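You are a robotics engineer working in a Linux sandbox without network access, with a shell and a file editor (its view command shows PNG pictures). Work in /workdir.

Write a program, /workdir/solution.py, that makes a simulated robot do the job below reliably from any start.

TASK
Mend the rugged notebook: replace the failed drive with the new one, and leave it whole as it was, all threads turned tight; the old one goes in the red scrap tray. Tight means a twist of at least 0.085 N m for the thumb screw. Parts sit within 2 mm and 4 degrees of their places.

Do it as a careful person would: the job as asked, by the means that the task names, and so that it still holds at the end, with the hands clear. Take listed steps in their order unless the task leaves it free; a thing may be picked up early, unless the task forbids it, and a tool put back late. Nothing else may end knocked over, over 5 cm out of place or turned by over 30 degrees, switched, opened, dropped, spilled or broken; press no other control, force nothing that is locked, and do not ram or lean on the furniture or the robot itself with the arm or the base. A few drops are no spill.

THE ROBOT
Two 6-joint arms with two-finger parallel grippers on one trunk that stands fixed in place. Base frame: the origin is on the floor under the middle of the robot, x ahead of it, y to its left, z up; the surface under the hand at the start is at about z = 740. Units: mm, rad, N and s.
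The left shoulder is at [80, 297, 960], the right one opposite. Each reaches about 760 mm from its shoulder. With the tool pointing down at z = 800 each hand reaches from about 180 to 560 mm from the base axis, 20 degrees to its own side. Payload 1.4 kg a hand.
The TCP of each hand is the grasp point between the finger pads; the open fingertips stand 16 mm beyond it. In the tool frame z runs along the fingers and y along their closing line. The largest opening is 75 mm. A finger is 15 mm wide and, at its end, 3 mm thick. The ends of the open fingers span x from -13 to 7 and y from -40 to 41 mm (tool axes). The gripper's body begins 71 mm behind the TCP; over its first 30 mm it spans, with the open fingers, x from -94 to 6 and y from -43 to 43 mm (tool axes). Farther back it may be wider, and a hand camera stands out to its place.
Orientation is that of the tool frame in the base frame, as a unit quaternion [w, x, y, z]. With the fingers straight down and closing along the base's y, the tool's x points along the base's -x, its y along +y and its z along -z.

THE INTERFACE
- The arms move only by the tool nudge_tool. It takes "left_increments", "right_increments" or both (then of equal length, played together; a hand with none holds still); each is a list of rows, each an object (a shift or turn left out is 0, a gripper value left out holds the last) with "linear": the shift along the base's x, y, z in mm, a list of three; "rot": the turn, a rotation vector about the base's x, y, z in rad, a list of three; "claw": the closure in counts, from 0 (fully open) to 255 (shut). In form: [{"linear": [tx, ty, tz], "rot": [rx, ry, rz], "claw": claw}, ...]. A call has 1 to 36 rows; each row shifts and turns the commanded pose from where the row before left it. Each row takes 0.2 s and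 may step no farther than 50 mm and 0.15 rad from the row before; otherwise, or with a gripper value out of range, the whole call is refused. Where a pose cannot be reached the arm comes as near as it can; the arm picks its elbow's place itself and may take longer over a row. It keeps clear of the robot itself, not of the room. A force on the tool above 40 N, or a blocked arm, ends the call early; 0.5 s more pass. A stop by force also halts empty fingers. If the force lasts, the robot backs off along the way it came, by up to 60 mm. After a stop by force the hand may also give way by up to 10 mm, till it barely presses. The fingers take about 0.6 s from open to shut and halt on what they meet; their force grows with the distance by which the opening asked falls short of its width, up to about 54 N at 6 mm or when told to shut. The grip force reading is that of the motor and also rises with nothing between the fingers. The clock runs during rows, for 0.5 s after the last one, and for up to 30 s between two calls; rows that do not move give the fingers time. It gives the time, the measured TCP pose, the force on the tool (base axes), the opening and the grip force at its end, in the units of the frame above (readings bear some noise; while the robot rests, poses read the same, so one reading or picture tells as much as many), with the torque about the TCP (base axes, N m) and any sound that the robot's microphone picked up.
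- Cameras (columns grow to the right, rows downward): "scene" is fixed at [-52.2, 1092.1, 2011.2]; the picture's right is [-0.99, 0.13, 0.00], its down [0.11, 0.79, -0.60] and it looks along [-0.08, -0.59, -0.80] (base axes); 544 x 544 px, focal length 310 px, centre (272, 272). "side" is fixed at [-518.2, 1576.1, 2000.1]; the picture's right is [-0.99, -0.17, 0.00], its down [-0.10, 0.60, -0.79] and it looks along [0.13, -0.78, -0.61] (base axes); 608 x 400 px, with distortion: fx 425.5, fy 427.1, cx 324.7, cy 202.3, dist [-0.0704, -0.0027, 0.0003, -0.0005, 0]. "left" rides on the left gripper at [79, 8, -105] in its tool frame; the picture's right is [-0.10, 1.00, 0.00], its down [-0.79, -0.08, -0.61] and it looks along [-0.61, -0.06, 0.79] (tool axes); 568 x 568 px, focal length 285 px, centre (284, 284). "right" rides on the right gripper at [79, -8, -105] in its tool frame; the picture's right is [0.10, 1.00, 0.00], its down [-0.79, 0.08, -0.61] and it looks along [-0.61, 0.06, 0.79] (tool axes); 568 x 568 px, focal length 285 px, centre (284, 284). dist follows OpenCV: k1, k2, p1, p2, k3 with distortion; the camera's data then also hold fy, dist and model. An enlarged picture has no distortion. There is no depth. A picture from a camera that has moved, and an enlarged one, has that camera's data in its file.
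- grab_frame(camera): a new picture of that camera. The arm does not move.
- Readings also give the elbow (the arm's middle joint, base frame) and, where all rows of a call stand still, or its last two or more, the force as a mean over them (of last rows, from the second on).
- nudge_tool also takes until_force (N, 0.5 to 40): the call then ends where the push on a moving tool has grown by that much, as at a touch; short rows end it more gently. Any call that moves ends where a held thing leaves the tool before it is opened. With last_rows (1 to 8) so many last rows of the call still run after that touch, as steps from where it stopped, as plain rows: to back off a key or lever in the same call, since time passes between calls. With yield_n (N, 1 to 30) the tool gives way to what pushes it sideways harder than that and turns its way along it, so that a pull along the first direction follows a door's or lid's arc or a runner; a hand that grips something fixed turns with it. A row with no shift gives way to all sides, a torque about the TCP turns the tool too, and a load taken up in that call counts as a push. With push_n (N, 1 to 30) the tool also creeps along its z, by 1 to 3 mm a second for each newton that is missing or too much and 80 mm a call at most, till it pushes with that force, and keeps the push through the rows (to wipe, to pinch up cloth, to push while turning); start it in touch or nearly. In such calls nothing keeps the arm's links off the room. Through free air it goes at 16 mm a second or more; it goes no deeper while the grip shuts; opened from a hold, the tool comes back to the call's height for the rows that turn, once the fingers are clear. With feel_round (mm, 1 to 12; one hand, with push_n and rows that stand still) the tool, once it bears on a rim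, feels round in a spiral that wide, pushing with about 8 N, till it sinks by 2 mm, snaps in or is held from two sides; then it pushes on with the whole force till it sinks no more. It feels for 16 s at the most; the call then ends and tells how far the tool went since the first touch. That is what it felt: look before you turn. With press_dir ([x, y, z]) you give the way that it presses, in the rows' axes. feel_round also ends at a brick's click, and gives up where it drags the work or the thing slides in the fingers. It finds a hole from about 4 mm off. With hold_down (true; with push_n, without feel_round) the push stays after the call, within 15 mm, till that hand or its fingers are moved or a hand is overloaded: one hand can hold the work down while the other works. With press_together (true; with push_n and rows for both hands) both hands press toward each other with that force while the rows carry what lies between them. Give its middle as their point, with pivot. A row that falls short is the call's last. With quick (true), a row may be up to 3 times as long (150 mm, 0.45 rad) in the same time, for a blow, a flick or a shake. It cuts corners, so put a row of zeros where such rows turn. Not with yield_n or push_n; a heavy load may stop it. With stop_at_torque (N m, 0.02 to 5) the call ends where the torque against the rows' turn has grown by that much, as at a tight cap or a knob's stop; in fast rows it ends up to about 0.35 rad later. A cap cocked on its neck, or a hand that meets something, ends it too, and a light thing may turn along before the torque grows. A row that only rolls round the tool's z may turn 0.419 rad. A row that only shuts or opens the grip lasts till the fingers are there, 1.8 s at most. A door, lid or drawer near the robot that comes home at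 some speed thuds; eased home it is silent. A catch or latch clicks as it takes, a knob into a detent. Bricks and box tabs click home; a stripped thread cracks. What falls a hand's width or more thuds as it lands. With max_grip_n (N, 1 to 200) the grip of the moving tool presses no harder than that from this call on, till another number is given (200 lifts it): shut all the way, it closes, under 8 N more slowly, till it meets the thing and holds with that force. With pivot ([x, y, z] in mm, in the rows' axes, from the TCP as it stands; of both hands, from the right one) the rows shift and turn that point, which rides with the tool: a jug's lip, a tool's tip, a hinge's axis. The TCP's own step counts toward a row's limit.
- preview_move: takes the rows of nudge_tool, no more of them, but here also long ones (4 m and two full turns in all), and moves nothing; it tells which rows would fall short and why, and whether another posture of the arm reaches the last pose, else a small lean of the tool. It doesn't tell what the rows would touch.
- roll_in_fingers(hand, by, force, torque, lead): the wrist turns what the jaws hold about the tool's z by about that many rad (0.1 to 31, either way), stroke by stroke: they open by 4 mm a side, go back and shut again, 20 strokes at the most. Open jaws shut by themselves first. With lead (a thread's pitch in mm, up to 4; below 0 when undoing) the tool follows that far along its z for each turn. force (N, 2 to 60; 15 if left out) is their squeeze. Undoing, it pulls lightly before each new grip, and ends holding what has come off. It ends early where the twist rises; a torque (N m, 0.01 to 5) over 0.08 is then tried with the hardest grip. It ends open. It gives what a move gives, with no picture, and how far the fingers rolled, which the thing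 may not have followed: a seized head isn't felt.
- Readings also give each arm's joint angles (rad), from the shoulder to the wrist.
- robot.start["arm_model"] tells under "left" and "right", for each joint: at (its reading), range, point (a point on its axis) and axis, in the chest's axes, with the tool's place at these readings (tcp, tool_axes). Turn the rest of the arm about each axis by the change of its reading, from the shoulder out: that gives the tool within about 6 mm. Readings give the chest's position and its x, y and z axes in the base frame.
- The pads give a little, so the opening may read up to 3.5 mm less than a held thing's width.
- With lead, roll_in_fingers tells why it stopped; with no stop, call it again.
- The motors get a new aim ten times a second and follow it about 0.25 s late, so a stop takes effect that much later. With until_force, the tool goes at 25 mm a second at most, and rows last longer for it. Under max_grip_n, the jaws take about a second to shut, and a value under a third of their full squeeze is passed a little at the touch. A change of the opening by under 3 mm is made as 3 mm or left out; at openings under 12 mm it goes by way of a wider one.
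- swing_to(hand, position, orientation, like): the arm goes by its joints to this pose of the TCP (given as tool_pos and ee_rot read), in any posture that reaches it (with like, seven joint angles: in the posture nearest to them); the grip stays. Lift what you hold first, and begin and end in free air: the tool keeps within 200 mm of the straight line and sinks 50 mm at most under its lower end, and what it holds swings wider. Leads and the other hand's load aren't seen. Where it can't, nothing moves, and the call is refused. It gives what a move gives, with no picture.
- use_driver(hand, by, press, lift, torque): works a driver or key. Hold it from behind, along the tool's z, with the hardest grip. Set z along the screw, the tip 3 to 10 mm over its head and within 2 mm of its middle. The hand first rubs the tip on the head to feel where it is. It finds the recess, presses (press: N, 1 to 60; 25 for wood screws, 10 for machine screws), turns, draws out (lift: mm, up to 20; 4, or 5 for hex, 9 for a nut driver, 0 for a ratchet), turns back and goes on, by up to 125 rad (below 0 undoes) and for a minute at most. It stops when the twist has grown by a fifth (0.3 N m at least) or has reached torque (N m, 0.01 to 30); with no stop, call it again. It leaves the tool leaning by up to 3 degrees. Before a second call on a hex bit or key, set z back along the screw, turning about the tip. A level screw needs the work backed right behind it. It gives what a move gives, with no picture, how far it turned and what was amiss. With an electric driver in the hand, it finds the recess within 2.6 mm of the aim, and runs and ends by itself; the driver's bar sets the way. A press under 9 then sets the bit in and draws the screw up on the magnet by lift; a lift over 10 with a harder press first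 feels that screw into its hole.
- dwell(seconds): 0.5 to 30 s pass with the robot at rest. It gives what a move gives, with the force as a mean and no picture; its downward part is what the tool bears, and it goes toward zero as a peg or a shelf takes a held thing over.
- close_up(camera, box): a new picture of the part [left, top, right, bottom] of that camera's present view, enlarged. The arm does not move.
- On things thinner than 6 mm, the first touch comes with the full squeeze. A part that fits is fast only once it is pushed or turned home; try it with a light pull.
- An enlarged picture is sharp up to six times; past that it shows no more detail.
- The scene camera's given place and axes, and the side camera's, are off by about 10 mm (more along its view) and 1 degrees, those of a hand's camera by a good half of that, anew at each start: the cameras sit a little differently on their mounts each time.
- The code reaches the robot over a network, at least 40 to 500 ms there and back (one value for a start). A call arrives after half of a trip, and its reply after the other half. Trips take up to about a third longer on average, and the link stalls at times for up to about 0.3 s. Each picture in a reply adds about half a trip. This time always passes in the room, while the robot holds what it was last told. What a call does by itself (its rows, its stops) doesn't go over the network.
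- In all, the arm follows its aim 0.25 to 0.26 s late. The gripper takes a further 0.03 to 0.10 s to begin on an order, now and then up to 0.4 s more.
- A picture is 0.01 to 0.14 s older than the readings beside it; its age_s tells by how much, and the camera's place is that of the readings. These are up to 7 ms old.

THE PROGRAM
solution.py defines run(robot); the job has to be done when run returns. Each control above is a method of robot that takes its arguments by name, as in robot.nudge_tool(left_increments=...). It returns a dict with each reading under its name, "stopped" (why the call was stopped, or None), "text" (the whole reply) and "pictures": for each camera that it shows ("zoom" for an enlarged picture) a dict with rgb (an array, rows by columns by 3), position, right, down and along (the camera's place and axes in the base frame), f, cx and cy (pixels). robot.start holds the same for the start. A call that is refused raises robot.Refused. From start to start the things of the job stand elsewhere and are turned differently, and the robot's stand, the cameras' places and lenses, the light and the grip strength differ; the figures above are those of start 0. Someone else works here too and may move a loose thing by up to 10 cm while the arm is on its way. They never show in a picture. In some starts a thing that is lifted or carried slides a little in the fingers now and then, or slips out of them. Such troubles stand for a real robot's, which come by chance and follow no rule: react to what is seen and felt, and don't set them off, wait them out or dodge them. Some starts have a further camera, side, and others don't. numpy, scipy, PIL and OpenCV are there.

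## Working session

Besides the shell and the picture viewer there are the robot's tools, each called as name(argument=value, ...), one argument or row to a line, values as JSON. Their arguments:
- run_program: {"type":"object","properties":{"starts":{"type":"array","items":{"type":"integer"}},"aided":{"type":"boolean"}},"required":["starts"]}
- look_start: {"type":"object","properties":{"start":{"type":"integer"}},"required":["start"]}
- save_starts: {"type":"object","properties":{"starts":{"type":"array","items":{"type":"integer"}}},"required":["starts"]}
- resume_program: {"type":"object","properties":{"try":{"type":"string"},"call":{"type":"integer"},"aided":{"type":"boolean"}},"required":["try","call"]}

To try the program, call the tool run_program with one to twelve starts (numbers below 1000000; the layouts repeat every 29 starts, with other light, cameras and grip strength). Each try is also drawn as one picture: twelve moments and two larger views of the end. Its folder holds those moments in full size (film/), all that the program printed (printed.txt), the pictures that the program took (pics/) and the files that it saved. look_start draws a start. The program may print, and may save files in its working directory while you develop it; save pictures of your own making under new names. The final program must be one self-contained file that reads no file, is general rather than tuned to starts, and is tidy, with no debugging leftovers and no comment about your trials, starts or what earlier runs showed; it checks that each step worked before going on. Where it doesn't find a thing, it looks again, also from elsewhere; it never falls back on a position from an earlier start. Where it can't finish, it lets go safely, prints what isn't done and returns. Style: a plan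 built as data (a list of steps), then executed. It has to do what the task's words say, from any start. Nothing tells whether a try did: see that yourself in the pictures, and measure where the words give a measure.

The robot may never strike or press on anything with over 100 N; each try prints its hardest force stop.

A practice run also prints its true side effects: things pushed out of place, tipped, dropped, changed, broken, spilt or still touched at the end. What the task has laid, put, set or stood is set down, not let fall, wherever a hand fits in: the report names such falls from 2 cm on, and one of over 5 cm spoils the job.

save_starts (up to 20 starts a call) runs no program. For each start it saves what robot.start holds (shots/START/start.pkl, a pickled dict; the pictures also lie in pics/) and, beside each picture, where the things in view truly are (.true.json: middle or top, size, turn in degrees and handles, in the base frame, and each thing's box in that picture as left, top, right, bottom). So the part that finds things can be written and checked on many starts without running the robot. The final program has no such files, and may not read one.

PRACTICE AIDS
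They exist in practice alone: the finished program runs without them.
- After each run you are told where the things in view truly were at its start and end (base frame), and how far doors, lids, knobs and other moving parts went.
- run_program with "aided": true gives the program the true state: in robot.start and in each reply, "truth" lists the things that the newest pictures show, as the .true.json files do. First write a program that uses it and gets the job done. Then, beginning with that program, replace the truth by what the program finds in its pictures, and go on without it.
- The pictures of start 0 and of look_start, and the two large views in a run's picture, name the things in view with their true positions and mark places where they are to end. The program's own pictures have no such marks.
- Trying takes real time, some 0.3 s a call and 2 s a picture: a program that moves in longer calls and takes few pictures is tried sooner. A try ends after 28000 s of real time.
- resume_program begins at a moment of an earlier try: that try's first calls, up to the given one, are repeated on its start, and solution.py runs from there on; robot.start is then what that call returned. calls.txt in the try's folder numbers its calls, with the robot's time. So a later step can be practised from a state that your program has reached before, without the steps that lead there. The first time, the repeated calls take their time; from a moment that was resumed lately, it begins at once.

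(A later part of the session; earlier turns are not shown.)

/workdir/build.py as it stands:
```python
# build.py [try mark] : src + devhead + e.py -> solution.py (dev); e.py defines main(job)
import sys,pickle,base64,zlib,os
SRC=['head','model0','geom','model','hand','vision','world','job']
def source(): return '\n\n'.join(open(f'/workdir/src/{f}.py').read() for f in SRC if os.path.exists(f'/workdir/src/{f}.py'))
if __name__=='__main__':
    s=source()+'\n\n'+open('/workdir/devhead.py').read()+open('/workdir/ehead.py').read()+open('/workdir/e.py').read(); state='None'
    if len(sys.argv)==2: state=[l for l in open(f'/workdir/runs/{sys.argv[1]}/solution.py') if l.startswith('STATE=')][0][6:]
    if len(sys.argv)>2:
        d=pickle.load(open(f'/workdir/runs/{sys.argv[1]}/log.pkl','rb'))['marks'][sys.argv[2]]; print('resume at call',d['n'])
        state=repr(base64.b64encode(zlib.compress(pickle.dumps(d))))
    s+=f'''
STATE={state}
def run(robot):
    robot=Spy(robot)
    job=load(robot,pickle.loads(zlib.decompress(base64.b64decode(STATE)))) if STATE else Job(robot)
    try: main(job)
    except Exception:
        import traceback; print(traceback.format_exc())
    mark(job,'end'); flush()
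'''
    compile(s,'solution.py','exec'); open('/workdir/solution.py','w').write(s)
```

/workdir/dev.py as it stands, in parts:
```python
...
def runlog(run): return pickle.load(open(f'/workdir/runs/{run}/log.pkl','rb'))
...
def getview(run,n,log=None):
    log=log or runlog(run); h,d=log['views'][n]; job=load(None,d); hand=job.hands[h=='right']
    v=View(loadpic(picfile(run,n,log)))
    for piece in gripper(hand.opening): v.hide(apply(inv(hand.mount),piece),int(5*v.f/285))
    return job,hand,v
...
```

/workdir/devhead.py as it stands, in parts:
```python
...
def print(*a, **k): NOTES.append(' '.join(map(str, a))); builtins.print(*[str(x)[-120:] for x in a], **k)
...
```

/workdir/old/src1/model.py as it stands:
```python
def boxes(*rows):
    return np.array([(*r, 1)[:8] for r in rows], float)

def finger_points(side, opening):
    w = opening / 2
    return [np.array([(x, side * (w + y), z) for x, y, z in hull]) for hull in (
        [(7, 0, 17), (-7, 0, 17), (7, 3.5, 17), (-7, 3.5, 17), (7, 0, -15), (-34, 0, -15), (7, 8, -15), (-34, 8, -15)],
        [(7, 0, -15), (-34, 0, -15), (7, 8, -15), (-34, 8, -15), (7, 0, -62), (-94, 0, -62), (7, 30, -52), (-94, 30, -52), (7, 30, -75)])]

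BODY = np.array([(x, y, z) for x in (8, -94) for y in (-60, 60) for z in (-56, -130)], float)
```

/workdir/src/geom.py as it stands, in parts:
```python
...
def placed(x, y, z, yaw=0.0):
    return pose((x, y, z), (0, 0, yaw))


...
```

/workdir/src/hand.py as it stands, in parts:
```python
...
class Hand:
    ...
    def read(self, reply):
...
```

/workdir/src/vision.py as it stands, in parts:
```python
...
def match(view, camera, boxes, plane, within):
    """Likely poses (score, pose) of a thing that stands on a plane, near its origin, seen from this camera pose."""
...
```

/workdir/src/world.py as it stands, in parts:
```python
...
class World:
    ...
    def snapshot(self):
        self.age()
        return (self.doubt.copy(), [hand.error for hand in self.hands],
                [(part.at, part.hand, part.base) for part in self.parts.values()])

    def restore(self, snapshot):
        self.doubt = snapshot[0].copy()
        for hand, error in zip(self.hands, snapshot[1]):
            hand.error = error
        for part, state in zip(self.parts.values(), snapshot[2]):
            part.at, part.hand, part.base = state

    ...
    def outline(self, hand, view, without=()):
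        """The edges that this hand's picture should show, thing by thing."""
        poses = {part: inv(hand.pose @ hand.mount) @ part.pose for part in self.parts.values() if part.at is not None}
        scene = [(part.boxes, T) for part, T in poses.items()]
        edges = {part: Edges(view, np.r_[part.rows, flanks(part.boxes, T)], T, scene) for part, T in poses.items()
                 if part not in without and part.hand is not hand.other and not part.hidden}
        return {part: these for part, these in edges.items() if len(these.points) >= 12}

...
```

```bash
cd /workdir && grep -l guess runs/0[345]*/notes.txt | wc -l; grep -h guess runs/058_start77/notes.txt | cut -c1-230 | head -20; grep -h guess runs/058_start72/notes.txt | grep caddy | cut -c1-260 | sed -n 5,30p; cat dev.py; cat ehead.py
```

```text
76
[13] guess notebook 0.63 [495. 125. 740.] 0.10 notebook:0.98 cover:0.98 battery:0.90 left screw:1.00 [-6.15 -3.14 -0.    0.   -0.   -2.62]
[13] guess notebook 0.40 [355. 115. 740.] -3.04 notebook:0.14 cover:0.00 battery:0.72 left screw:0.10 [-15.84  -8.01  -0.     0.    -0.    -1.87]
[13] guess notebook 0.29 [480. 125. 740.] 0.52 notebook:0.11 cover:0.04 battery:0.05 left screw:0.32 right screw:0.26 [-9.84 22.99  0.   -0.   -0.    0.34]
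[13] guess notebook 0.27 [360. 140. 740.] 2.93 notebook:0.05 cover:0.03 battery:0.34 left screw:0.07 [-34.87  18.05  -0.01  -0.01  -0.    11.28]
[24] guess block 0.83 [ 449.8  -156.41  740.  ] -3.14 notebook:0.92 cover:0.99 battery:1.00 block:0.61 left screw:1.00 right screw:1.00 [-1.2   3.05  0.01  0.   -0.   -0.85]
[24] guess block 0.83 [ 449.8  -156.41  740.  ] 0.00 notebook:0.92 cover:0.99 battery:1.00 block:0.61 left screw:1.00 right screw:1.00 [-1.2   3.05  0.01  0.   -0.   -0.85]
[24] guess block 0.63 [ 551.13 -124.41  740.  ] -1.57 notebook:0.92 cover:0.99 battery:1.00 block:0.66 left screw:1.00 right screw:1.00 [ 3.85  2.53  0.01 -0.    0.    0.63]
[24] guess block 0.63 [ 551.13 -124.41  740.  ] 1.57 notebook:0.92 cover:0.99 battery:1.00 block:0.66 left screw:1.00 right screw:1.00 [ 3.85  2.53  0.01 -0.    0.    0.63]
[370] guess caddy 0.29 [434.14 324.82 750.  ] 1.68 notebook:0.83 cover:1.00 battery:1.00 caddy:0.39 old drive:0.41 block:0.67 right screw:0.95 inner screw:1.00 [-2.44 -2.84 -5.62 -2.25  4.93 -2.27]
[370] guess caddy 0.31 [568.64 285.59 778.  ] 0.21 notebook:0.83 cover:1.00 battery:1.00 caddy:0.25 old drive:0.41 block:0.67 right screw:0.95 inner screw:1.00 [ 3.83  2.09  9.34  2.1   0.43 -1.02]
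[370] guess caddy 0.30 [577.05 106.25 778.  ] -0.10 notebook:0.83 cover:1.00 battery:1.00 caddy:0.04 old drive:0.41 block:0.67 right screw:0.95 inner screw:1.00 [ 2.8  -4.16  4.61  4.09 -4.84 -1.81]
[370] guess caddy 0.28 [577.05 114.65 778.  ] 3.04 notebook:0.82 cover:1.00 battery:1.00 caddy:0.15 old drive:0.41 block:0.67 right screw:0.95 inner screw:1.00 [ 1.88 -2.68  1.62 -6.05 -5.6   1.34]
[370] guess caddy 0.27 [478.97 249.16 778.  ] -1.47 notebook:0.83 cover:1.00 battery:1.00 caddy:0.02 old drive:0.41 block:0.67 right screw:0.95 inner screw:1.00 [-6.59 13.12 -2.84 -1.99 -3.39  2.24]
[372] guess caddy 1 [455.2  111.66 763.76] 0.01 notebook:0.77 cover:1.00 battery:1.00 caddy:0.60 old drive:0.46 block:0.70 left screw:1.00 right screw:0.95 inner screw:1.00 [-2.03  1.01 -5.43 -1.28  5.4  -0.6 ]
[372] guess caddy 0.32 [436.94 322.02 750.  ] -1.57 notebook:0.83 cover:1.00 battery:1.00 caddy:0.41 old drive:0.47 block:0.71 left screw:1.00 right screw:1.00 inner screw:1.00 [-1.53 -0.43  1.34  1.28 -0.06 -0.11]
[372] guess caddy 0.30 [439.74 322.02 750.  ] 1.57 notebook:0.81 cover:1.00 battery:1.00 caddy:0.15 old drive:0.47 block:0.71 left screw:1.00 right screw:1.00 inner screw:1.00 [-0.04  1.28 -3.79 -0.12 -0.1   0.32]
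[372] guess caddy 0.30 [599.47 293.99 750.  ] 0.00 notebook:0.78 cover:1.00 battery:1.00 caddy:0.32 old drive:0.47 block:0.70 left screw:1.00 right screw:1.00 inner screw:1.00 [-2.43  1.34  0.49 -0.37 -3.29  0.07]
[372] guess caddy 0.30 [369.69  86.63 750.  ] -3.14 notebook:0.78 cover:1.00 battery:1.00 caddy:0.04 old drive:0.47 block:0.70 left screw:1.00 right screw:1.00 inner screw:1.00 [15.62  0.82 13.54  2.44  1.53 -2.18]
[372] guess caddy 0.30 [577.05 291.19 778.  ] 0.00 notebook:0.78 cover:1.00 battery:1.00 caddy:0.34 old drive:0.47 block:0.70 left screw:1.00 right screw:1.00 inner screw:1.00 [-0.6   1.69  0.74  0.46 -3.15  0.77]
[372] guess caddy 0.29 [599.47 299.6  778.  ] -1.78 notebook:0.79 cover:1.00 battery:1.00 caddy:0.30 old drive:0.47 block:0.70 left screw:1.00 right screw:1.00 inner screw:1.00 [ 4.14 -1.15 12.73  5.34 -1.98  3.55]
[372] guess caddy 0.28 [577.05 299.6  778.  ] -3.14 notebook:0.78 cover:1.00 battery:1.00 caddy:0.31 old drive:0.47 block:0.70 left screw:1.00 right screw:1.00 inner screw:1.00 [ 0.65  1.18  2.37 -2.34 -7.26 -1.44]
[372] guess caddy 0.28 [406.11 251.96 778.  ] 1.47 notebook:0.80 cover:1.00 battery:1.00 caddy:0.21 old drive:0.47 block:0.70 left screw:1.00 right screw:1.00 inner screw:1.00 [-1.48 -0.1   2.61 -0.87 -2.36  4.49]
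[374] guess caddy 1 [455.2  111.66 763.76] 0.01 notebook:0.70 cover:1.00 battery:0.97 caddy:0.46 old drive:0.96 [-0.54 -0.17 -6.47 -0.38  1.64  0.09]
[374] guess caddy 0.32 [406.11 288.39 750.  ] 1.57 notebook:0.75 cover:1.00 battery:0.97 caddy:0.50 old drive:0.48 [-5.42  0.36  2.05 -0.75 -2.13  0.73]
[374] guess caddy 0.32 [403.31 291.19 750.  ] -1.57 notebook:0.77 cover:1.00 battery:0.97 caddy:0.41 old drive:0.48 [-2.93 -2.19  0.8   0.36 -1.51  0.71]
[374] guess caddy 0.31 [347.27 291.19 750.  ] 1.47 notebook:0.75 cover:1.00 battery:0.97 caddy:0.16 old drive:0.48 [ 1.35 -2.73  2.9   0.   -1.13  5.3 ]
[374] guess caddy 0.31 [596.67 291.19 750.  ] 0.00 notebook:0.72 cover:1.00 battery:0.97 caddy:0.25 old drive:0.48 [ 2.03 -2.27  4.28 -2.16 -9.34 -0.96]
[374] guess caddy 0.32 [406.11 288.39 778.  ] 1.57 notebook:0.75 cover:1.00 battery:0.97 caddy:0.17 old drive:0.48 [-0.46 -0.58  1.44 -0.06 -0.65  0.67]
[374] guess caddy 0.31 [577.05 291.19 778.  ] 0.00 notebook:0.72 cover:1.00 battery:0.97 caddy:0.25 old drive:0.48 [  0.88  -1.06   5.99  -1.48 -10.87  -0.72]
[374] guess caddy 0.31 [596.67 341.63 778.  ] -1.26 notebook:0.72 cover:1.00 battery:0.97 caddy:0.46 old drive:0.48 [ 2.97  2.06 11.93 -0.9  13.13  1.37]
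[374] guess caddy 0.30 [392.1  288.39 778.  ] -1.57 notebook:0.73 cover:1.00 battery:0.97 caddy:0.25 old drive:0.48 [-8.47 -1.    2.71 -0.31 -3.02  0.49]
[376] guess caddy 1 [455.2  111.66 763.76] 0.01 notebook:0.79 caddy:0.40 old drive:0.59 block:1.00 left screw:1.00 right screw:1.00 inner screw:1.00 [-2.41  1.92 -2.55 -1.59  0.48  0.39]
[376] guess caddy 0.30 [596.67 299.6  750.  ] -3.04 notebook:0.81 caddy:0.18 old drive:0.40 block:1.00 left screw:1.00 right screw:1.00 inner screw:1.00 [-1.69 -0.31 -3.8   4.68  2.55 -0.98]
[376] guess caddy 0.30 [596.67 293.99 750.  ] 0.10 notebook:0.81 caddy:0.24 old drive:0.40 block:1.00 left screw:1.00 right screw:1.00 inner screw:1.00 [-0.93 -0.22  3.08  5.39 -7.01 -1.42]
import glob,json,os,sys
from PIL import Image
import build
exec(build.source()); exec(open('/workdir/devhead.py').read()); print=builtins.print
def loadpic(fn):
    c=json.load(open(fn[:-4]+'.json')); c['rgb']=np.array(Image.open(fn).convert('RGB')); return c
def runlog(run): return pickle.load(open(f'/workdir/runs/{run}/log.pkl','rb'))
def save(im,fn='/tmp/a.png'): Image.fromarray(np.ascontiguousarray(im)).save(fn)
def picfile(run,n,log):
    ns=[l[0] for l in log['log'] if l[1] in('grab_frame','close_up')]
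    fs=[f for f in sorted(glob.glob(f'/workdir/runs/{run}/pics/*.png'),key=lambda f:int(os.path.basename(f).split('_')[0])) if not os.path.basename(f).startswith('000')]
    return fs[len(fs)-len(ns)+ns.index(n)]
def getview(run,n,log=None):
    log=log or runlog(run); h,d=log['views'][n]; job=load(None,d); hand=job.hands[h=='right']
    v=View(loadpic(picfile(run,n,log)))
    for piece in gripper(hand.opening): v.hide(apply(inv(hand.mount),piece),int(5*v.f/285))
    return job,hand,v
def bright(rgb): return np.clip(255*(np.clip(rgb,0,255)/255)**0.7,0,255).astype(np.uint8)
def overlay(job,hand,view,k=2,sets=None):
    im=cv2.resize(bright(view.rgb),None,fx=k,fy=k,interpolation=cv2.INTER_CUBIC)
    im[cv2.resize(view.hidden,None,fx=k,fy=k)>0,2]//=2
    sets=sets if sets is not None else [(e,inv(hand.mount)@job.relative(p,hand)[0]) for p,e in job.outline(hand,view).items()]
    for e,T in sets:
        for p,m in zip(e.project(T)[1],e.misses(T,2)[0]):
            col=(255,0,0) if not np.isfinite(m) else (0,255,0) if abs(m)<.6 else (255,200,0)
            cv2.circle(im,tuple(np.round(((p+.5)*k-.5)*16).astype(int)),16,col,-1,cv2.LINE_AA,4)
    return im[::-1,::-1]
def ortho(view,T,z,x0,x1,y0,y1,k=4):
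    X,Y=np.meshgrid(np.arange(x1,x0,-1/k),np.arange(y1,y0,-1/k),indexing='ij')
    P=apply(T,np.dstack([X,Y,np.full_like(X,z)])); px=view.pixels(P).astype(np.float32)
    return cv2.remap(bright(view.rgb),px[...,0],px[...,1],cv2.INTER_CUBIC)
def gridded(im,x0,x1,y0,y1,k,grid=10):
    im=im.copy()
    for x in range(int(np.ceil(x0/grid))*grid,x1,grid):
        r=int(round((x1-x)*k)); cv2.putText(im,str(x),(0,r+4),0,.35,(255,0,255))
        for y in range(int(np.ceil(y0/grid))*grid,y1,grid):
            c=int(round((y1-y)*k)); cv2.drawMarker(im,(c,r),(255,0,255),cv2.MARKER_CROSS,4,1)
    for y in range(int(np.ceil(y0/grid))*grid,y1,grid):
        if k*grid>=35 or y%(2*grid)==0: cv2.putText(im,str(y),(int((y1-y)*k)-10,10),0,.35,(255,0,255))
    return im
DEG=np.array([1,1,1,57.3,57.3,57.3])
DEG=np.array([1,1,1,57.3,57.3,57.3])
def last(): return Spy.log[-1][3]
def truths(*names):
    for l in Spy.log[::-1]:
        if l[1]=='grab_frame':
            return [(t['name'],t['centre'],t['yaw'],t['tilt']) for t in l[3].get('truth',[]) if 'centre' in t and any(n in t['name'] for n in names or ('screw',)) and 'block' not in t['name'] and 'driver' not in t['name']]
def step(job,k,text,action,*args):
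    t=time.process_time(); ok=job.attempt(action,*args); note('#### done' if ok else '#### FAILED',k,text,'cpu',time.process_time()-t,'time',[l[3]['time_s'] for l in Spy.log if 'time_s' in l[3]][-1],truths('drive','caddy','cover','battery','thumb screw')); mark(job,str(k))
    assert ok
def steps(job,first,stop=99):
    for k,(text,action,*args) in list(enumerate(PLAN))[first:stop]: step(job,k,text,action,*args)
```

```bash
cd /workdir && cat > gs.py <<'E'
import re,glob,collections,numpy as np
G=collections.OrderedDict()
for f in sorted(glob.glob('runs/0[345]*/notes.txt')):
    run=f.split('/')[1]
    if int(run[:3])<38: continue
    for l in open(f):
        m=re.match(r'\[(\d+)\] guess ([a-z ]+) ([\d.]+) \[([^\]]*)\] (\S+) (.*) ?\[([^\]]*)\]',l)
        if m:
            n,name,score,pos,yaw,mets,gp=m.groups()
            met={a.strip():float(b) for a,b in re.findall(r'([a-z ]+):([\d.]+)',mets)}
            G.setdefault((run,int(n),name),[]).append((float(score),met.get(name,0),np.array(pos.split(),float)+np.array(gp.split(),float)[:3],float(yaw),met,np.array(gp.split(),float)))
if __name__=='__main__':
  for name in ('notebook','block','tray','new drive','old drive','caddy','cover','battery'):
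    print('==',name)
    for k,g in G.items():
        if k[2]!=name: continue
        b=max(g,key=lambda x:min(x[1],2*x[0]))
        o=[x for x in g if np.linalg.norm(x[2]-b[2])>15]
        o=max(o,key=lambda x:x[0]+x[1]) if o else (0,0)
        if b[1]>0.85 and b[0]>0.55 and o[0]+o[1]<1.05: continue
        print(k[0],k[1],'best %.2f/%.2f'%b[:2],'other %.2f/%.2f'%o[:2],end=' | ')
    print()
E
python gs.py
```

```text
== notebook
038_start0 13 best 0.58/0.83 other 0.39/0.12 | 038_start9 13 best 0.59/0.84 other 0.38/0.15 | 039_start0 13 best 0.57/0.82 other 0.35/0.17 | 039_start11 13 best 0.65/0.84 other 0.39/0.21 | 039_start20 13 best 0.54/0.84 other 0.30/0.84 | 039_start4 13 best 0.57/0.82 other 0.33/0.83 | 040_start20 13 best 0.54/0.83 other 0.30/0.83 | 040_start4 13 best 0.58/0.83 other 0.33/0.83 | 041_start0 13 best 0.57/0.82 other 0.35/0.49 | 041_start20 13 best 0.55/0.84 other 0.30/0.83 | 041_start4 13 best 0.58/0.83 other 0.33/0.79 | 041_start4 294 best 0.51/0.71 other 0.33/0.13 | 043_start0 13 best 0.57/0.83 other 0.35/0.83 | 043_start20 13 best 0.54/0.84 other 0.30/0.84 | 043_start4 13 best 0.58/0.83 other 0.33/0.83 | 043_start8 13 best 0.70/0.78 other 0.43/0.28 | 043_start8 628 best 0.56/0.61 other 0.32/0.06 | 044_start30 13 best 0.72/0.97 other 0.36/0.96 | 044_start40 13 best 0.64/0.99 other 0.34/0.95 | 044_start46 13 best 0.57/0.98 other 0.45/0.99 | 044_start50 13 best 0.62/0.98 other 0.38/0.98 | 046_start41 13 best 0.60/0.98 other 0.36/0.96 | 046_start41 250 best 0.53/0.98 other 0.32/0.47 | 046_start41 261 best 0.51/0.98 other 0.32/0.47 | 046_start75 13 best 0.55/0.98 other 0.36/0.18 | 046_start75 148 best 0.48/0.99 other 0.32/0.27 | 046_start75 159 best 0.51/0.97 other 0.26/0.33 | 046_start75 170 best 0.49/0.99 other 0.31/0.24 | 047_start31 13 best 0.57/0.98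 other 0.39/0.98 | 047_start33 13 best 0.58/0.99 other 0.33/0.99 | 047_start39 13 best 0.72/0.96 other 0.34/0.96 | 047_start45 13 best 0.63/0.99 other 0.35/0.99 | 047_start49 13 best 0.53/0.97 other 0.30/0.99 | 047_start70 13 best 0.62/0.98 other 0.37/0.98 | 050_start58 13 best 0.58/0.99 other 0.34/0.99 | 050_start62 13 best 0.55/0.99 other 0.31/0.99 | 058_start59 13 best 0.70/0.97 other 0.35/0.98 | 058_start60 13 best 0.60/0.99 other 0.40/0.99 | 058_start72 13 best 0.71/0.97 other 0.37/0.93 | 058_start87 13 best 0.59/0.99 other 0.34/0.99 | 058_start91 13 best 0.59/0.99 other 0.33/0.99 | 
== block
038_start0 24 best 0.77/0.83 other 0.65/0.53 | 038_start13 24 best 0.84/0.84 other 0.62/0.45 | 038_start5 24 best 0.87/0.96 other 0.60/0.56 | 038_start9 24 best 0.80/0.65 other 0.60/0.60 | 039_start0 24 best 0.78/0.72 other 0.67/0.39 | 039_start11 24 best 0.78/0.95 other 0.62/0.48 | 039_start20 24 best 0.85/0.79 other 0.64/0.09 | 039_start4 24 best 0.78/0.65 other 0.52/0.27 | 040_start1 24 best 0.84/0.63 other 0.60/0.27 | 040_start13 24 best 0.85/0.81 other 0.62/0.47 | 040_start20 24 best 0.85/0.76 other 0.62/0.08 | 040_start4 24 best 0.78/0.65 other 0.52/0.29 | 041_start0 24 best 0.76/0.74 other 0.64/0.68 | 041_start13 24 best 0.86/0.87 other 0.62/0.47 | 041_start20 24 best 0.84/0.77 other 0.62/0.08 | 041_start4 24 best 0.78/0.58 other 0.54/0.30 | 043_start0 24 best 0.77/0.77 other 0.64/0.51 | 043_start20 24 best 0.84/0.71 other 0.60/0.12 | 043_start4 24 best 0.77/0.61 other 0.53/0.27 | 043_start8 24 best 0.82/0.94 other 0.63/0.43 | 044_start30 24 best 0.84/0.69 other 0.60/0.24 | 044_start32 24 best 0.79/0.85 other 0.60/0.24 | 044_start36 24 best 0.84/0.66 other 0.59/0.47 | 044_start38 24 best 0.80/0.67 other 0.60/0.47 | 044_start40 24 best 0.76/0.79 other 0.61/0.33 | 044_start42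 24 best 0.84/0.72 other 0.62/0.35 | 044_start46 24 best 0.77/0.81 other 0.56/0.23 | 046_start41 24 best 0.73/0.73 other 0.59/0.32 | 046_start48 24 best 0.81/0.68 other 0.61/0.39 | 046_start55 24 best 0.85/0.77 other 0.62/0.31 | 046_start61 24 best 0.75/0.77 other 0.60/0.38 | 046_start67 24 best 0.81/0.69 other 0.60/0.42 | 046_start69 24 best 0.79/0.89 other 0.67/0.40 | 046_start75 24 best 0.77/0.80 other 0.63/0.23 | 047_start31 24 best 0.84/0.77 other 0.63/0.40 | 047_start33 24 best 0.78/0.81 other 0.74/0.36 | 047_start39 24 best 0.86/0.71 other 0.58/0.34 | 047_start43 24 best 0.85/0.66 other 0.59/0.27 | 047_start45 24 best 0.87/0.74 other 0.60/0.37 | 047_start49 24 best 0.85/0.74 other 0.63/0.10 | 047_start53 24 best 0.82/0.77 other 0.62/0.56 | 047_start54 24 best 0.84/0.77 other 0.60/0.54 | 047_start54 367 best 0.57/0.96 other 0.54/0.51 | 047_start57 24 best 0.83/0.61 other 0.60/0.27 | 050_start58 24 best 0.76/0.72 other 0.63/0.40 | 050_start80 24 best 0.85/0.60 other 0.58/0.37 | 050_start80 26 best 0.87/0.59 other 0.60/0.16 | 050_start80 28 best 0.80/0.72 other 0.56/0.42 | 058_start129 24 best 0.82/0.95 other 0.62/0.61 | 058_start59 24 best 0.85/0.71 other 0.60/0.27 | 058_start60 24 best 0.81/0.79 other 0.62/0.40 | 058_start65 24 best 0.85/0.64 other 0.61/0.47 | 058_start66 24 best 0.83/0.82 other 0.61/0.40 | 058_start72 24 best 0.87/0.66 other 0.59/0.26 | 058_start74 24 best 0.87/0.81 other 0.61/0.44 | 058_start76 24 best 0.75/0.81 other 0.60/0.35 | 058_start77 24 best 0.63/0.66 other 0.83/0.61 | 058_start91 24 best 0.76/0.68 other 0.72/0.29 | 058_start98 24 best 0.78/0.95 other 0.64/0.50 | 
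== tray
040_start20 417 best 0.77/0.63 other 0.60/0.41 | 041_start0 471 best 0.72/0.74 other 0.61/0.71 | 041_start13 367 best 0.73/0.82 other 0.00/0.00 | 041_start20 428 best 0.74/0.66 other 0.62/0.41 | 043_start0 433 best 0.72/0.81 other 0.61/0.69 | 043_start20 430 best 0.73/0.62 other 0.61/0.35 | 043_start8 421 best 0.81/0.67 other 0.00/0.00 | 044_start30 389 best 0.74/0.82 other 0.00/0.00 | 044_start32 475 best 0.78/0.66 other 0.00/0.00 | 044_start36 430 best 0.77/0.80 other 0.00/0.00 | 044_start38 385 best 0.74/0.84 other 0.57/0.38 | 044_start42 382 best 0.76/0.84 other 0.57/0.37 | 046_start48 455 best 0.79/0.74 other 0.00/0.00 | 046_start69 488 best 0.80/0.84 other 0.00/0.00 | 046_start71 436 best 0.79/0.64 other 0.00/0.00 | 047_start31 387 best 0.79/0.85 other 0.00/0.00 | 047_start45 416 best 0.74/0.97 other 0.58/0.74 | 047_start47 384 best 0.77/0.83 other 0.00/0.00 | 047_start57 388 best 0.76/0.77 other 0.59/0.35 | 047_start70 438 best 0.76/0.85 other 0.00/0.00 | 050_start62 446 best 0.69/0.75 other 0.78/0.24 | 058_start129 459 best 0.76/0.83 other 0.00/0.00 | 058_start65 411 best 0.76/0.84 other 0.00/0.00 | 058_start66 379 best 0.83/0.67 other 0.00/0.00 | 058_start76 395 best 0.75/0.79 other 0.00/0.00 | 058_start98 376 best 0.78/0.78 other 0.00/0.00 | 
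== new drive
047_start45 487 best 0.74/0.76 other 0.33/0.33 | 047_start47 431 best 1.00/0.97 other 0.57/0.72 | 047_start53 509 best 1.00/1.00 other 0.65/0.51 | 
== old drive
047_start33 462 best 0.70/0.82 other 0.46/0.06 | 
== caddy
050_start62 565 best 1.00/1.00 other 0.32/0.73 | 058_start72 370 best 0.29/0.95 other 1.00/0.49 | 058_start72 372 best 1.00/0.60 other 0.32/0.41 | 058_start72 374 best 0.32/0.50 other 1.00/0.46 | 058_start72 376 best 0.31/0.45 other 1.00/0.40 | 058_start72 378 best 0.30/0.53 other 1.00/0.50 | 058_start72 380 best 0.28/0.49 other 1.00/0.05 | 058_start72 382 best 0.31/0.71 other 1.00/0.42 | 058_start72 390 best 0.29/0.50 other 0.31/0.00 | 058_start72 392 best 0.33/0.64 other 0.28/0.16 | 058_start72 398 best 0.33/0.49 other 0.31/0.33 | 058_start72 400 best 0.33/0.57 other 0.29/0.00 | 058_start72 402 best 0.32/1.00 other 0.30/0.30 | 058_start72 404 best 0.29/0.29 other 0.29/0.22 | 058_start72 406 best 0.34/0.73 other 0.31/0.24 | 058_start72 412 best 0.34/0.50 other 0.31/0.31 | 058_start72 414 best 0.32/0.55 other 0.32/0.00 | 058_start72 416 best 0.32/1.00 other 0.29/0.24 | 058_start72 418 best 0.29/0.30 other 0.29/0.29 | 058_start72 420 best 0.34/0.73 other 0.31/0.23 | 058_start72 426 best 0.34/0.50 other 0.31/0.33 | 058_start72 428 best 0.33/0.51 other 0.33/0.00 | 058_start72 430 best 0.29/1.00 other 0.31/0.16 | 058_start72 432 best 0.30/0.22 other 0.29/0.22 | 058_start72 434 best 0.35/0.73 other 0.31/0.26 | 058_start72 440 best 0.34/0.58 other 0.31/0.30 | 058_start72 442 best 0.32/0.71 other 0.32/0.00 | 058_start72 444 best 0.32/0.66 other 0.31/0.09 | 058_start72 446 best 0.29/0.25 other 0.30/0.22 | 058_start72 448 best 0.34/0.73 other 0.31/0.23 | 
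== cover

== battery
041_start4 83 best 0.79/0.54 other 0.82/0.41 | 041_start4 85 best 0.81/0.66 other 0.76/0.48 | 043_start8 795 best 0.84/0.74 other 0.00/0.00 | 044_start36 59 best 0.77/0.92 other 1.00/0.27 | 058_start129 278 best 1.00/0.89 other 0.90/0.38 | 
```

```bash
cd /workdir && awk '/^\[35[5-9]\]|^\[36[0-9]\]/' runs/058_start72/notes.txt | cut -c1-200; grep -v guess runs/058_start72/notes.txt | awk 'f||/^\[370\]/{f=1;print}' | cut -c1-200 | head -50; grep -E "guess caddy" runs/058_start72/notes.txt | grep -E "caddy:(1.00|0.9|0.8|0.7)" | cut -c1-260
```

```text
[355]   align 0.14 [ 0.06 -0.09  0.32 -0.18 -0.01 -0.04]
[356] look notebook:0.72 caddy:0.90 old drive:0.90 block:1.00
[356]   align 0.21 [ 0.05 -0.19  0.31 -0.17 -0.01 -0.03]
[357]   at grip [ 0.1  -0.29 -0.78  0.04  0.06  0.01] [ 0.09 -0.04  4.26]
[359]   shut 3.70 [ 0.28 -0.35 -0.34  0.03  0.02  0.02]
[360] look notebook:0.69 caddy:0.96 old drive:0.92 block:1.00
[361]   lifted [ 0.04 -0.06 15.5   0.12  0.19 -0.01] [ 1.4  -0.76 -2.56]
[363] STOP stopped in row 12 (left hand): the held thing left the tool; the commanded pose is now the measured one
[363] == mark trouble363
[370] guess caddy 0.29 [456.55 204.32 750.  ] 0.00 notebook:0.92 cover:1.00 battery:1.00 caddy:0.95 old drive:0.90 block:0.67 right screw:0.95 inner screw:1.00 [-5.   -1.55 16.27  5.14 -3.08  1.07]
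[382] guess caddy 0.31 [364.08 100.64 778.  ] -3.14 notebook:0.79 caddy:0.71 old drive:0.47 block:0.58 left screw:1.00 right screw:1.00 inner screw:1.00 [-0.02  1.64 -3.72  1.33  1.64  0.87]
[402] guess caddy 0.32 [398.3  289.29 740.  ] -1.47 notebook:0.86 cover:0.97 battery:0.65 caddy:1.00 old drive:0.67 [  3.25 -10.43   0.01   0.    -0.    -4.95]
[406] guess caddy 0.34 [409.5  289.29 740.  ] 1.57 notebook:0.76 cover:1.00 battery:0.95 caddy:0.73 old drive:0.69 block:0.98 inner screw:0.91 [ 0.84  0.92  0.   -0.   -0.    0.61]
[406] guess caddy 0.33 [409.5  289.29 740.  ] -1.57 notebook:0.74 cover:1.00 battery:0.95 caddy:0.79 old drive:0.69 block:0.98 inner screw:0.91 [ 0.88  0.85  0.   -0.   -0.    0.52]
[416] guess caddy 0.32 [399.13 290.19 740.  ] -1.47 notebook:0.86 cover:0.97 battery:0.73 caddy:1.00 old drive:0.65 [  2.97 -11.24   0.01   0.    -0.    -4.75]
[420] guess caddy 0.34 [410.34 290.19 740.  ] 1.57 notebook:0.77 cover:0.99 battery:0.99 caddy:0.73 old drive:0.75 block:1.00 right screw:0.84 inner screw:0.95 [ 0.05  0.23  0.   -0.   -0.    0.62]
[420] guess caddy 0.34 [410.34 290.19 740.  ] -1.57 notebook:0.77 cover:0.99 battery:0.99 caddy:0.73 old drive:0.75 block:1.00 right screw:0.84 inner screw:0.95 [ 0.05  0.23  0.   -0.   -0.    0.62]
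[430] guess caddy 0.29 [415.97 290.45 740.  ] 1.57 notebook:0.86 cover:0.98 battery:0.75 caddy:1.00 old drive:0.65 [ -0.21 -10.69   0.01   0.     0.     0.59]
[434] guess caddy 0.35 [410.36 290.45 740.  ] -1.57 notebook:0.78 cover:0.99 battery:0.99 caddy:0.73 old drive:0.72 block:1.00 right screw:0.79 inner screw:1.00 [ 0.06 -0.21  0.    0.   -0.    0.63]
[434] guess caddy 0.35 [410.36 290.45 740.  ] 1.57 notebook:0.78 cover:0.99 battery:0.99 caddy:0.73 old drive:0.72 block:1.00 right screw:0.79 inner screw:1.00 [ 0.06 -0.21  0.    0.   -0.    0.63]
[442] guess caddy 0.32 [393.59 293.02 740.  ] -1.47 notebook:0.78 cover:0.99 battery:0.95 caddy:0.71 old drive:0.50 [ 0.38 -2.75 -0.    0.    0.   -4.7 ]
[448] guess caddy 0.34 [410.4  290.22 740.  ] 1.57 notebook:0.80 cover:0.99 battery:0.99 caddy:0.73 old drive:0.71 block:0.89 right screw:0.91 inner screw:0.95 [-0.    0.32  0.   -0.   -0.    0.69]
[448] guess caddy 0.34 [410.4  290.22 740.  ] -1.57 notebook:0.80 cover:0.99 battery:0.99 caddy:0.73 old drive:0.71 block:0.89 right screw:0.91 inner screw:0.95 [ 0.    0.32  0.   -0.   -0.    0.69]
```

```bash
cd /workdir && cat src/model.py; cat sh2.py; ls runs/058_start72 | head; ls runs/058_start72/pics | wc -l
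```

```text
# ---------------------------------------------------------------- the things, as boxes

BENCH = 740.0
MAT, ALLOY, DARK, BLACK = (70, 107, 140), (125, 130, 138), (58, 60, 60), (40, 42, 43)
WHITE, CREAM, YELLOW, WOOD, RED = (200, 200, 198), (212, 202, 158), (215, 185, 45), (150, 120, 88), (165, 45, 42)
STEEL, BEIGE, BRASS, COPPER = (200, 190, 172), (150, 138, 125), (180, 145, 75), (185, 105, 62)
BOARD, GREEN, BLUE = (56, 78, 105), (52, 108, 64), (58, 108, 180)
SOFT, SHARP, BLUNT, ROUND = range(4)     # which edges of a box show: none, all, the level ones, those of a cylinder
SIDES = (1, -1)
HOLES = {"left screw": -40, "right screw": 0, "inner screw": 40}      # where along the block each screw waits


def box(x, y, z, colour, edges=SHARP):
    """A number for x or y stands for plus and minus it; one for z for a flat label."""
    x, y = (span if np.ndim(span) else (-span, span) for span in (x, y))
    return [*sorted(x), *sorted(y), *(z if np.ndim(z) else (z, z + 0.002)), *colour, edges]


def disc(x, y, radius, z, colour):
    return box((x - radius, x + radius), (y - radius, y + radius), z, colour, ROUND)


def frame(inner, outer, *rest):
    """Four walls between two rectangles, each given by its half sides."""
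    return [wall for s in SIDES for wall in (box(outer[0], (s * inner[1], s * outer[1]), *rest),
                                             box((s * inner[0], s * outer[0]), inner[1], *rest))]


def corners(inner, outer, begin, z, colour):
    """Four angles between two rectangles."""
    return [wall for a, b in product(SIDES, SIDES) for wall in (
        box((a * begin[0], a * outer[0]), (b * inner[1], b * outer[1]), z, colour),
        box((a * inner[0], a * outer[0]), (b * begin[1], b * inner[1]), z, colour))]


def shifted(boxes, offset):
    return np.array(boxes, float) + np.r_[np.repeat(offset, 2), np.zeros(4)]


def drive(lid, label):
    return [box(34.6, (-49.9, 46), (0, 7.4), DARK, SOFT), box(34.6, (-49.9, 46), (7.4, 9.4), lid, BLUNT),
            box(34.6, (46, 50), (0, 9.4), YELLOW, BLUNT), box(2.5, 11, (9.4, 20.5), BLUE),
            box((8, 26.2), (-37, 32.9), 9.6, label), box((-28.5, -5.3), (-37, 32.9), 9.6, WHITE)]


SHAPES = {name: np.array(boxes, float) for name, boxes in {
    "bench": [box(2000, 2000, (-20, -1.5), MAT, SOFT)],
    "notebook": [
        *shifted(frame((62.5, 119.5), (66, 130), (44.3, 46), ALLOY, BLUNT), (26, 0, 0)),
        *(box(107, (s * 130, s * 145), (7.5, 46), ALLOY) for s in SIDES),
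        *(box(x, 130, (7.5, 46), ALLOY, BLUNT) for x in ((92, 107), (-45.1, -39.7), (-107, -100))),
        *(box((-100, -45.1), (s * 106.7, s * 130), (6, 46), ALLOY, BLUNT) for s in SIDES),
        box((-100, -45.1), 106.7, (6, 27.3), DARK, SOFT), box((90.7, 103.8), (37, 83.5), 46, CREAM),
        *(box((a * 90.5, a * 109.5), (b * 128.5, b * 147.5), (6, 56), BLACK, SOFT) for a, b in product(SIDES, SIDES)),
        *(box((x - 8, x + 8), (s * 145, s * 145.3), (26.2, 34), BLACK) for x in (-40, -10, 25, 55) for s in SIDES),
        box((107, 330), (-170, 250), (0, 7), ALLOY, SOFT), box(121, 159, (0, 6), BLACK, SOFT),
        *(box((a * 80, a * 121), (b * 118, b * 160), (6, 14), WOOD, SOFT) for a, b in product(SIDES, SIDES)),
        *shifted(frame((57.5, 114.1), (66, 130), (6, 44.3), BLACK, SOFT), (26, 0, 0)),
        box((-32, 84), (-4.5, 115), (6, 21), BOARD, SOFT), box((-32, 84), (-115, -4.5), (6, 21), ALLOY, SOFT),
        box((47.3, 79.6), (7.2, 76), (24, 25.8), GREEN, SOFT), box((57.7, 68.8), (16.3, 69.9), 25.8, WHITE),
        box((14.3, 36.1), (35.9, 62), (21, 25.6), COPPER), box((23, 31), (38, 110), (24, 28), COPPER, SOFT),
        box((-28.1, 18.2), (64.8, 111), (21, 31.3), ALLOY), disc(-5, 87.9, 20.8, 31.3, DARK),
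        *(disc(76, s * 88, 5.9, (6, 43), BRASS) for s in SIDES), disc(26, 8, 5.9, (6, 31), BRASS),
        *shifted([*corners((36.6, 50.9), (38.4, 53.6), (21, 37.5), (6, 27.3), BLACK),
                  box(21, (50.9, 53.6), (6, 26.1), YELLOW)], (26, -60, 0))],
    "cover": [
        box(61.2, 118, (0, 3.6), DARK), box((-37.4, -15.1), (-99.8, -43.8), 3.6, WHITE),
        box(5.8, 31.6, (3.6, 12.1), BLACK),
        *(box((-49.5, -13.5), (y, y + 2), 3.6, (32, 33, 34)) for y in np.arange(62, 94, 4.5)),
        *(disc(50, s * 88, 9, 3.6, BEIGE) for s in SIDES), *(disc(50, s * 88, 3.2, 3.61, BLACK) for s in SIDES)],
    "battery": [
        box(26, 104.8, (1, 26.2), DARK, BLUNT), box(23.9, 102.6, (26.2, 28.4), DARK, BLUNT),
        box(7.1, 60, 28.4, YELLOW),
        *(box((26, 46), (s * 36.1, s * 53.9), (18.3, 22), DARK) for s in SIDES)],
    "caddy": [
        *(box((s * 26.8, s * 38.5), (-49.1, 49.1), (11, 12.2), ALLOY) for s in SIDES),
        *(box(26.8, y, (11, 12.2), ALLOY) for y in ((-49.1, -29.8), (37.9, 49.1))),
        *(box((s * 36.5, s * 38.5), 37.5, (0, 11), ALLOY, SOFT) for s in SIDES),
        *(box((s * 29, s * 36.9), 45.9, 12.2, DARK) for s in SIDES),
        box(8.1, (49.1, 77), (11, 12.2), ALLOY), box(10.9, (-41.9, -36.9), (12.2, 20.6), BLUE)],
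    "old drive": drive(DARK, RED),
    "new drive": drive((160, 165, 172), GREEN),
    "tray": [*frame((52.7, 72.3), (54.8, 74.3), (1.4, 23.4), RED, BLUNT), box(52, 72, (0, 4), RED, SOFT)],
    "block": [box(20, 60, (0, 16), WOOD), *(box(2.5, (y - 2.5, y + 2.5), 16, DARK, SOFT) for y in HOLES.values())],
    **{name: [disc(0, 0, 6.9, (0, 8.1), STEEL), disc(0, 0, 2, (-8, 0), STEEL)] for name in HOLES},
}.items()}
SEATS = {"cover": placed(26, 0, 43), "battery": placed(-72.1, 0, 28), "caddy": placed(26, -60, 21),
         "old drive": placed(26, -60, 21), "new drive": placed(26, -60, 21), "inner screw": placed(26, 8, 21 + 12.2),
         "left screw": placed(76, 88, 43 + 3.6), "right screw": placed(76, -88, 43 + 3.6)}


def gripper(opening):
    """The corners of the convex pieces of the gripper, in the tool's frame."""
    tip = [(x, y, z) for x, wide, z in ((7, 3.5, 17), (-7, 3.5, 17), (7, 8, -15), (-34, 8, -15)) for y in (0, wide)]
    root = tip[4:] + [(7, 0, -70), (-80, 0, -70), (7, 38, -66), (7, 38, -72)]
    fingers = [(np.array(piece) + [0, opening / 2, 0]) * [1, side, 1] for piece in (tip, root) for side in SIDES]
    return fingers + [np.array(list(product((7, -94), (55, -55), (-65, -130))), float)]
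# sh2.py k cols start:n ... (run prefix in env R) : overlays after the fit
exec(open("/workdir/dev.py").read())
k=float(sys.argv[1]); cols=int(sys.argv[2]); ims=[]; Ls={}
for a in sys.argv[3:]:
    s,n=a.split(':'); run=os.environ.get('R','043')+'_start'+s; L=Ls[run]=Ls.get(run) or runlog(run)
    job,hand,v=getview(run,int(n),L); met=job.fit(hand,v) if not os.environ.get('NOFIT') else {}; print(a,_f(met))
    ims.append(cv2.resize(overlay(job,hand,v,2,[] if os.environ.get('RAW') else None),None,fx=k/2,fy=k/2,interpolation=cv2.INTER_AREA))
while len(ims)%cols: ims.append(0*ims[0])
save(np.vstack([np.hstack(ims[i:i+cols]) for i in range(0,len(ims),cols)]))
calls.txt
film
film.png
log.pkl
notes.txt
pics
printed.txt
solution.py
234
```

```bash
cd /workdir && cat > gs2.py <<'E'
exec(open("/workdir/dev.py").read())
import gs
for (run,n,name),g in gs.G.items():
    if not run.startswith('058'): continue
    if run[-2:] not in ('72','77','29','65'): continue
    if name=='caddy' and n not in (370,382,402,406,442): continue
    L=runlog(run) if globals().get('cur')!=run else L; cur=run
    job,hand,v=getview(run,n,L); part=job.parts[name]; before=job.snapshot(); out=[]
    for score,met,pos,yaw,mets,gp in sorted(g,key=lambda x:-x[0]-x[1])[:4]:
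        job.restore(before); part.at=placed(*pos,yaw+gp[5]/57.3); part.hand=None
        e=job.outline(hand,v).get(part)
        out.append('%.2f/%.2f n=%d w=%.0f'%(score,met,len(e.points) if e else 0,(e.weights**2).sum() if e else 0))
    print(run,n,name,len(part.rows),out)
E
OMP_NUM_THREADS=1 python gs2.py; R=058 RAW=1 NOFIT=1 python sh2.py 1.2 2 72:370 77:24
```

```text
058_start129 13 notebook 4167 ['0.67/0.96 n=665 w=518', '0.35/0.66 n=113 w=83', '0.27/0.22 n=656 w=544', '0.29/0.09 n=690 w=558']
058_start129 24 block 232 ['0.82/0.95 n=154 w=72', '0.82/0.95 n=154 w=72', '0.62/0.61 n=86 w=39', '0.62/0.61 n=86 w=39']
058_start129 248 battery 868 ['0.93/0.98 n=217 w=160', '0.91/0.80 n=233 w=170', '0.42/0.97 n=219 w=161', '0.42/0.80 n=233 w=170']
058_start129 278 battery 868 ['1.00/0.89 n=274 w=192', '0.92/0.89 n=274 w=192', '0.90/0.69 n=272 w=190', '0.42/0.90 n=274 w=192']
058_start129 457 new drive 482 ['0.72/0.97 n=173 w=152', '0.40/0.23 n=37 w=36', '0.40/0.20 n=242 w=208', '0.35/0.00 n=0 w=0']
058_start129 459 tray 672 ['0.76/0.83 n=148 w=148', '0.76/0.83 n=147 w=147', '0.56/0.08 n=157 w=157', '0.56/0.07 n=157 w=157']
058_start65 13 notebook 4167 ['0.70/0.98 n=709 w=564', '0.40/0.19 n=399 w=314', '0.31/0.15 n=676 w=578', '0.27/0.05 n=477 w=385']
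058_start65 24 block 232 ['0.85/0.64 n=154 w=72', '0.85/0.64 n=154 w=72', '0.61/0.47 n=88 w=40', '0.61/0.47 n=88 w=40']
058_start65 57 battery 868 ['1.00/0.97 n=127 w=123', '0.76/0.97 n=144 w=140', '0.72/0.97 n=135 w=131', '0.76/0.78 n=167 w=159']
058_start65 409 new drive 482 ['0.76/1.00 n=176 w=152', '0.40/0.16 n=40 w=38', '0.41/0.14 n=227 w=193', '0.39/0.03 n=172 w=144']
058_start65 411 tray 672 ['0.76/0.84 n=143 w=143', '0.76/0.83 n=143 w=143', '0.56/0.50 n=121 w=121', '0.56/0.50 n=120 w=120']
058_start72 13 notebook 4167 ['0.71/0.97 n=721 w=578', '0.37/0.93 n=655 w=547', '0.43/0.13 n=399 w=321', '0.29/0.11 n=404 w=317']
058_start72 24 block 232 ['0.87/0.66 n=154 w=72', '0.87/0.66 n=154 w=72', '0.59/0.26 n=160 w=76', '0.59/0.26 n=160 w=76']
058_start72 370 caddy 680 ['1.00/0.49 n=155 w=120', '0.29/0.95 n=158 w=117', '0.29/0.39 n=62 w=42', '0.31/0.25 n=73 w=59']
058_start72 382 caddy 680 ['1.00/0.42 n=240 w=186', '0.31/0.71 n=68 w=62', '0.32/0.49 n=15 w=4', '0.29/0.35 n=104 w=90']
058_start72 402 caddy 680 ['0.32/1.00 n=36 w=15', '0.30/0.30 n=80 w=77', '0.31/0.02 n=55 w=26', '0.32/0.00 n=0 w=0']
058_start72 406 caddy 680 ['0.33/0.79 n=33 w=32', '0.34/0.73 n=33 w=32', '0.31/0.24 n=38 w=32', '0.32/0.18 n=67 w=37']
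058_start72 442 caddy 680 ['0.32/0.71 n=35 w=34', '0.32/0.46 n=43 w=42', '0.32/0.00 n=0 w=0', '0.32/0.00 n=0 w=0']
058_start77 13 notebook 4167 ['0.63/0.98 n=643 w=552', '0.40/0.14 n=634 w=491', '0.29/0.11 n=632 w=552', '0.27/0.05 n=547 w=386']
058_start77 24 block 232 ['0.83/0.61 n=154 w=72', '0.83/0.61 n=154 w=72', '0.63/0.66 n=86 w=39', '0.63/0.66 n=86 w=39']
72:370 
77:24 
```

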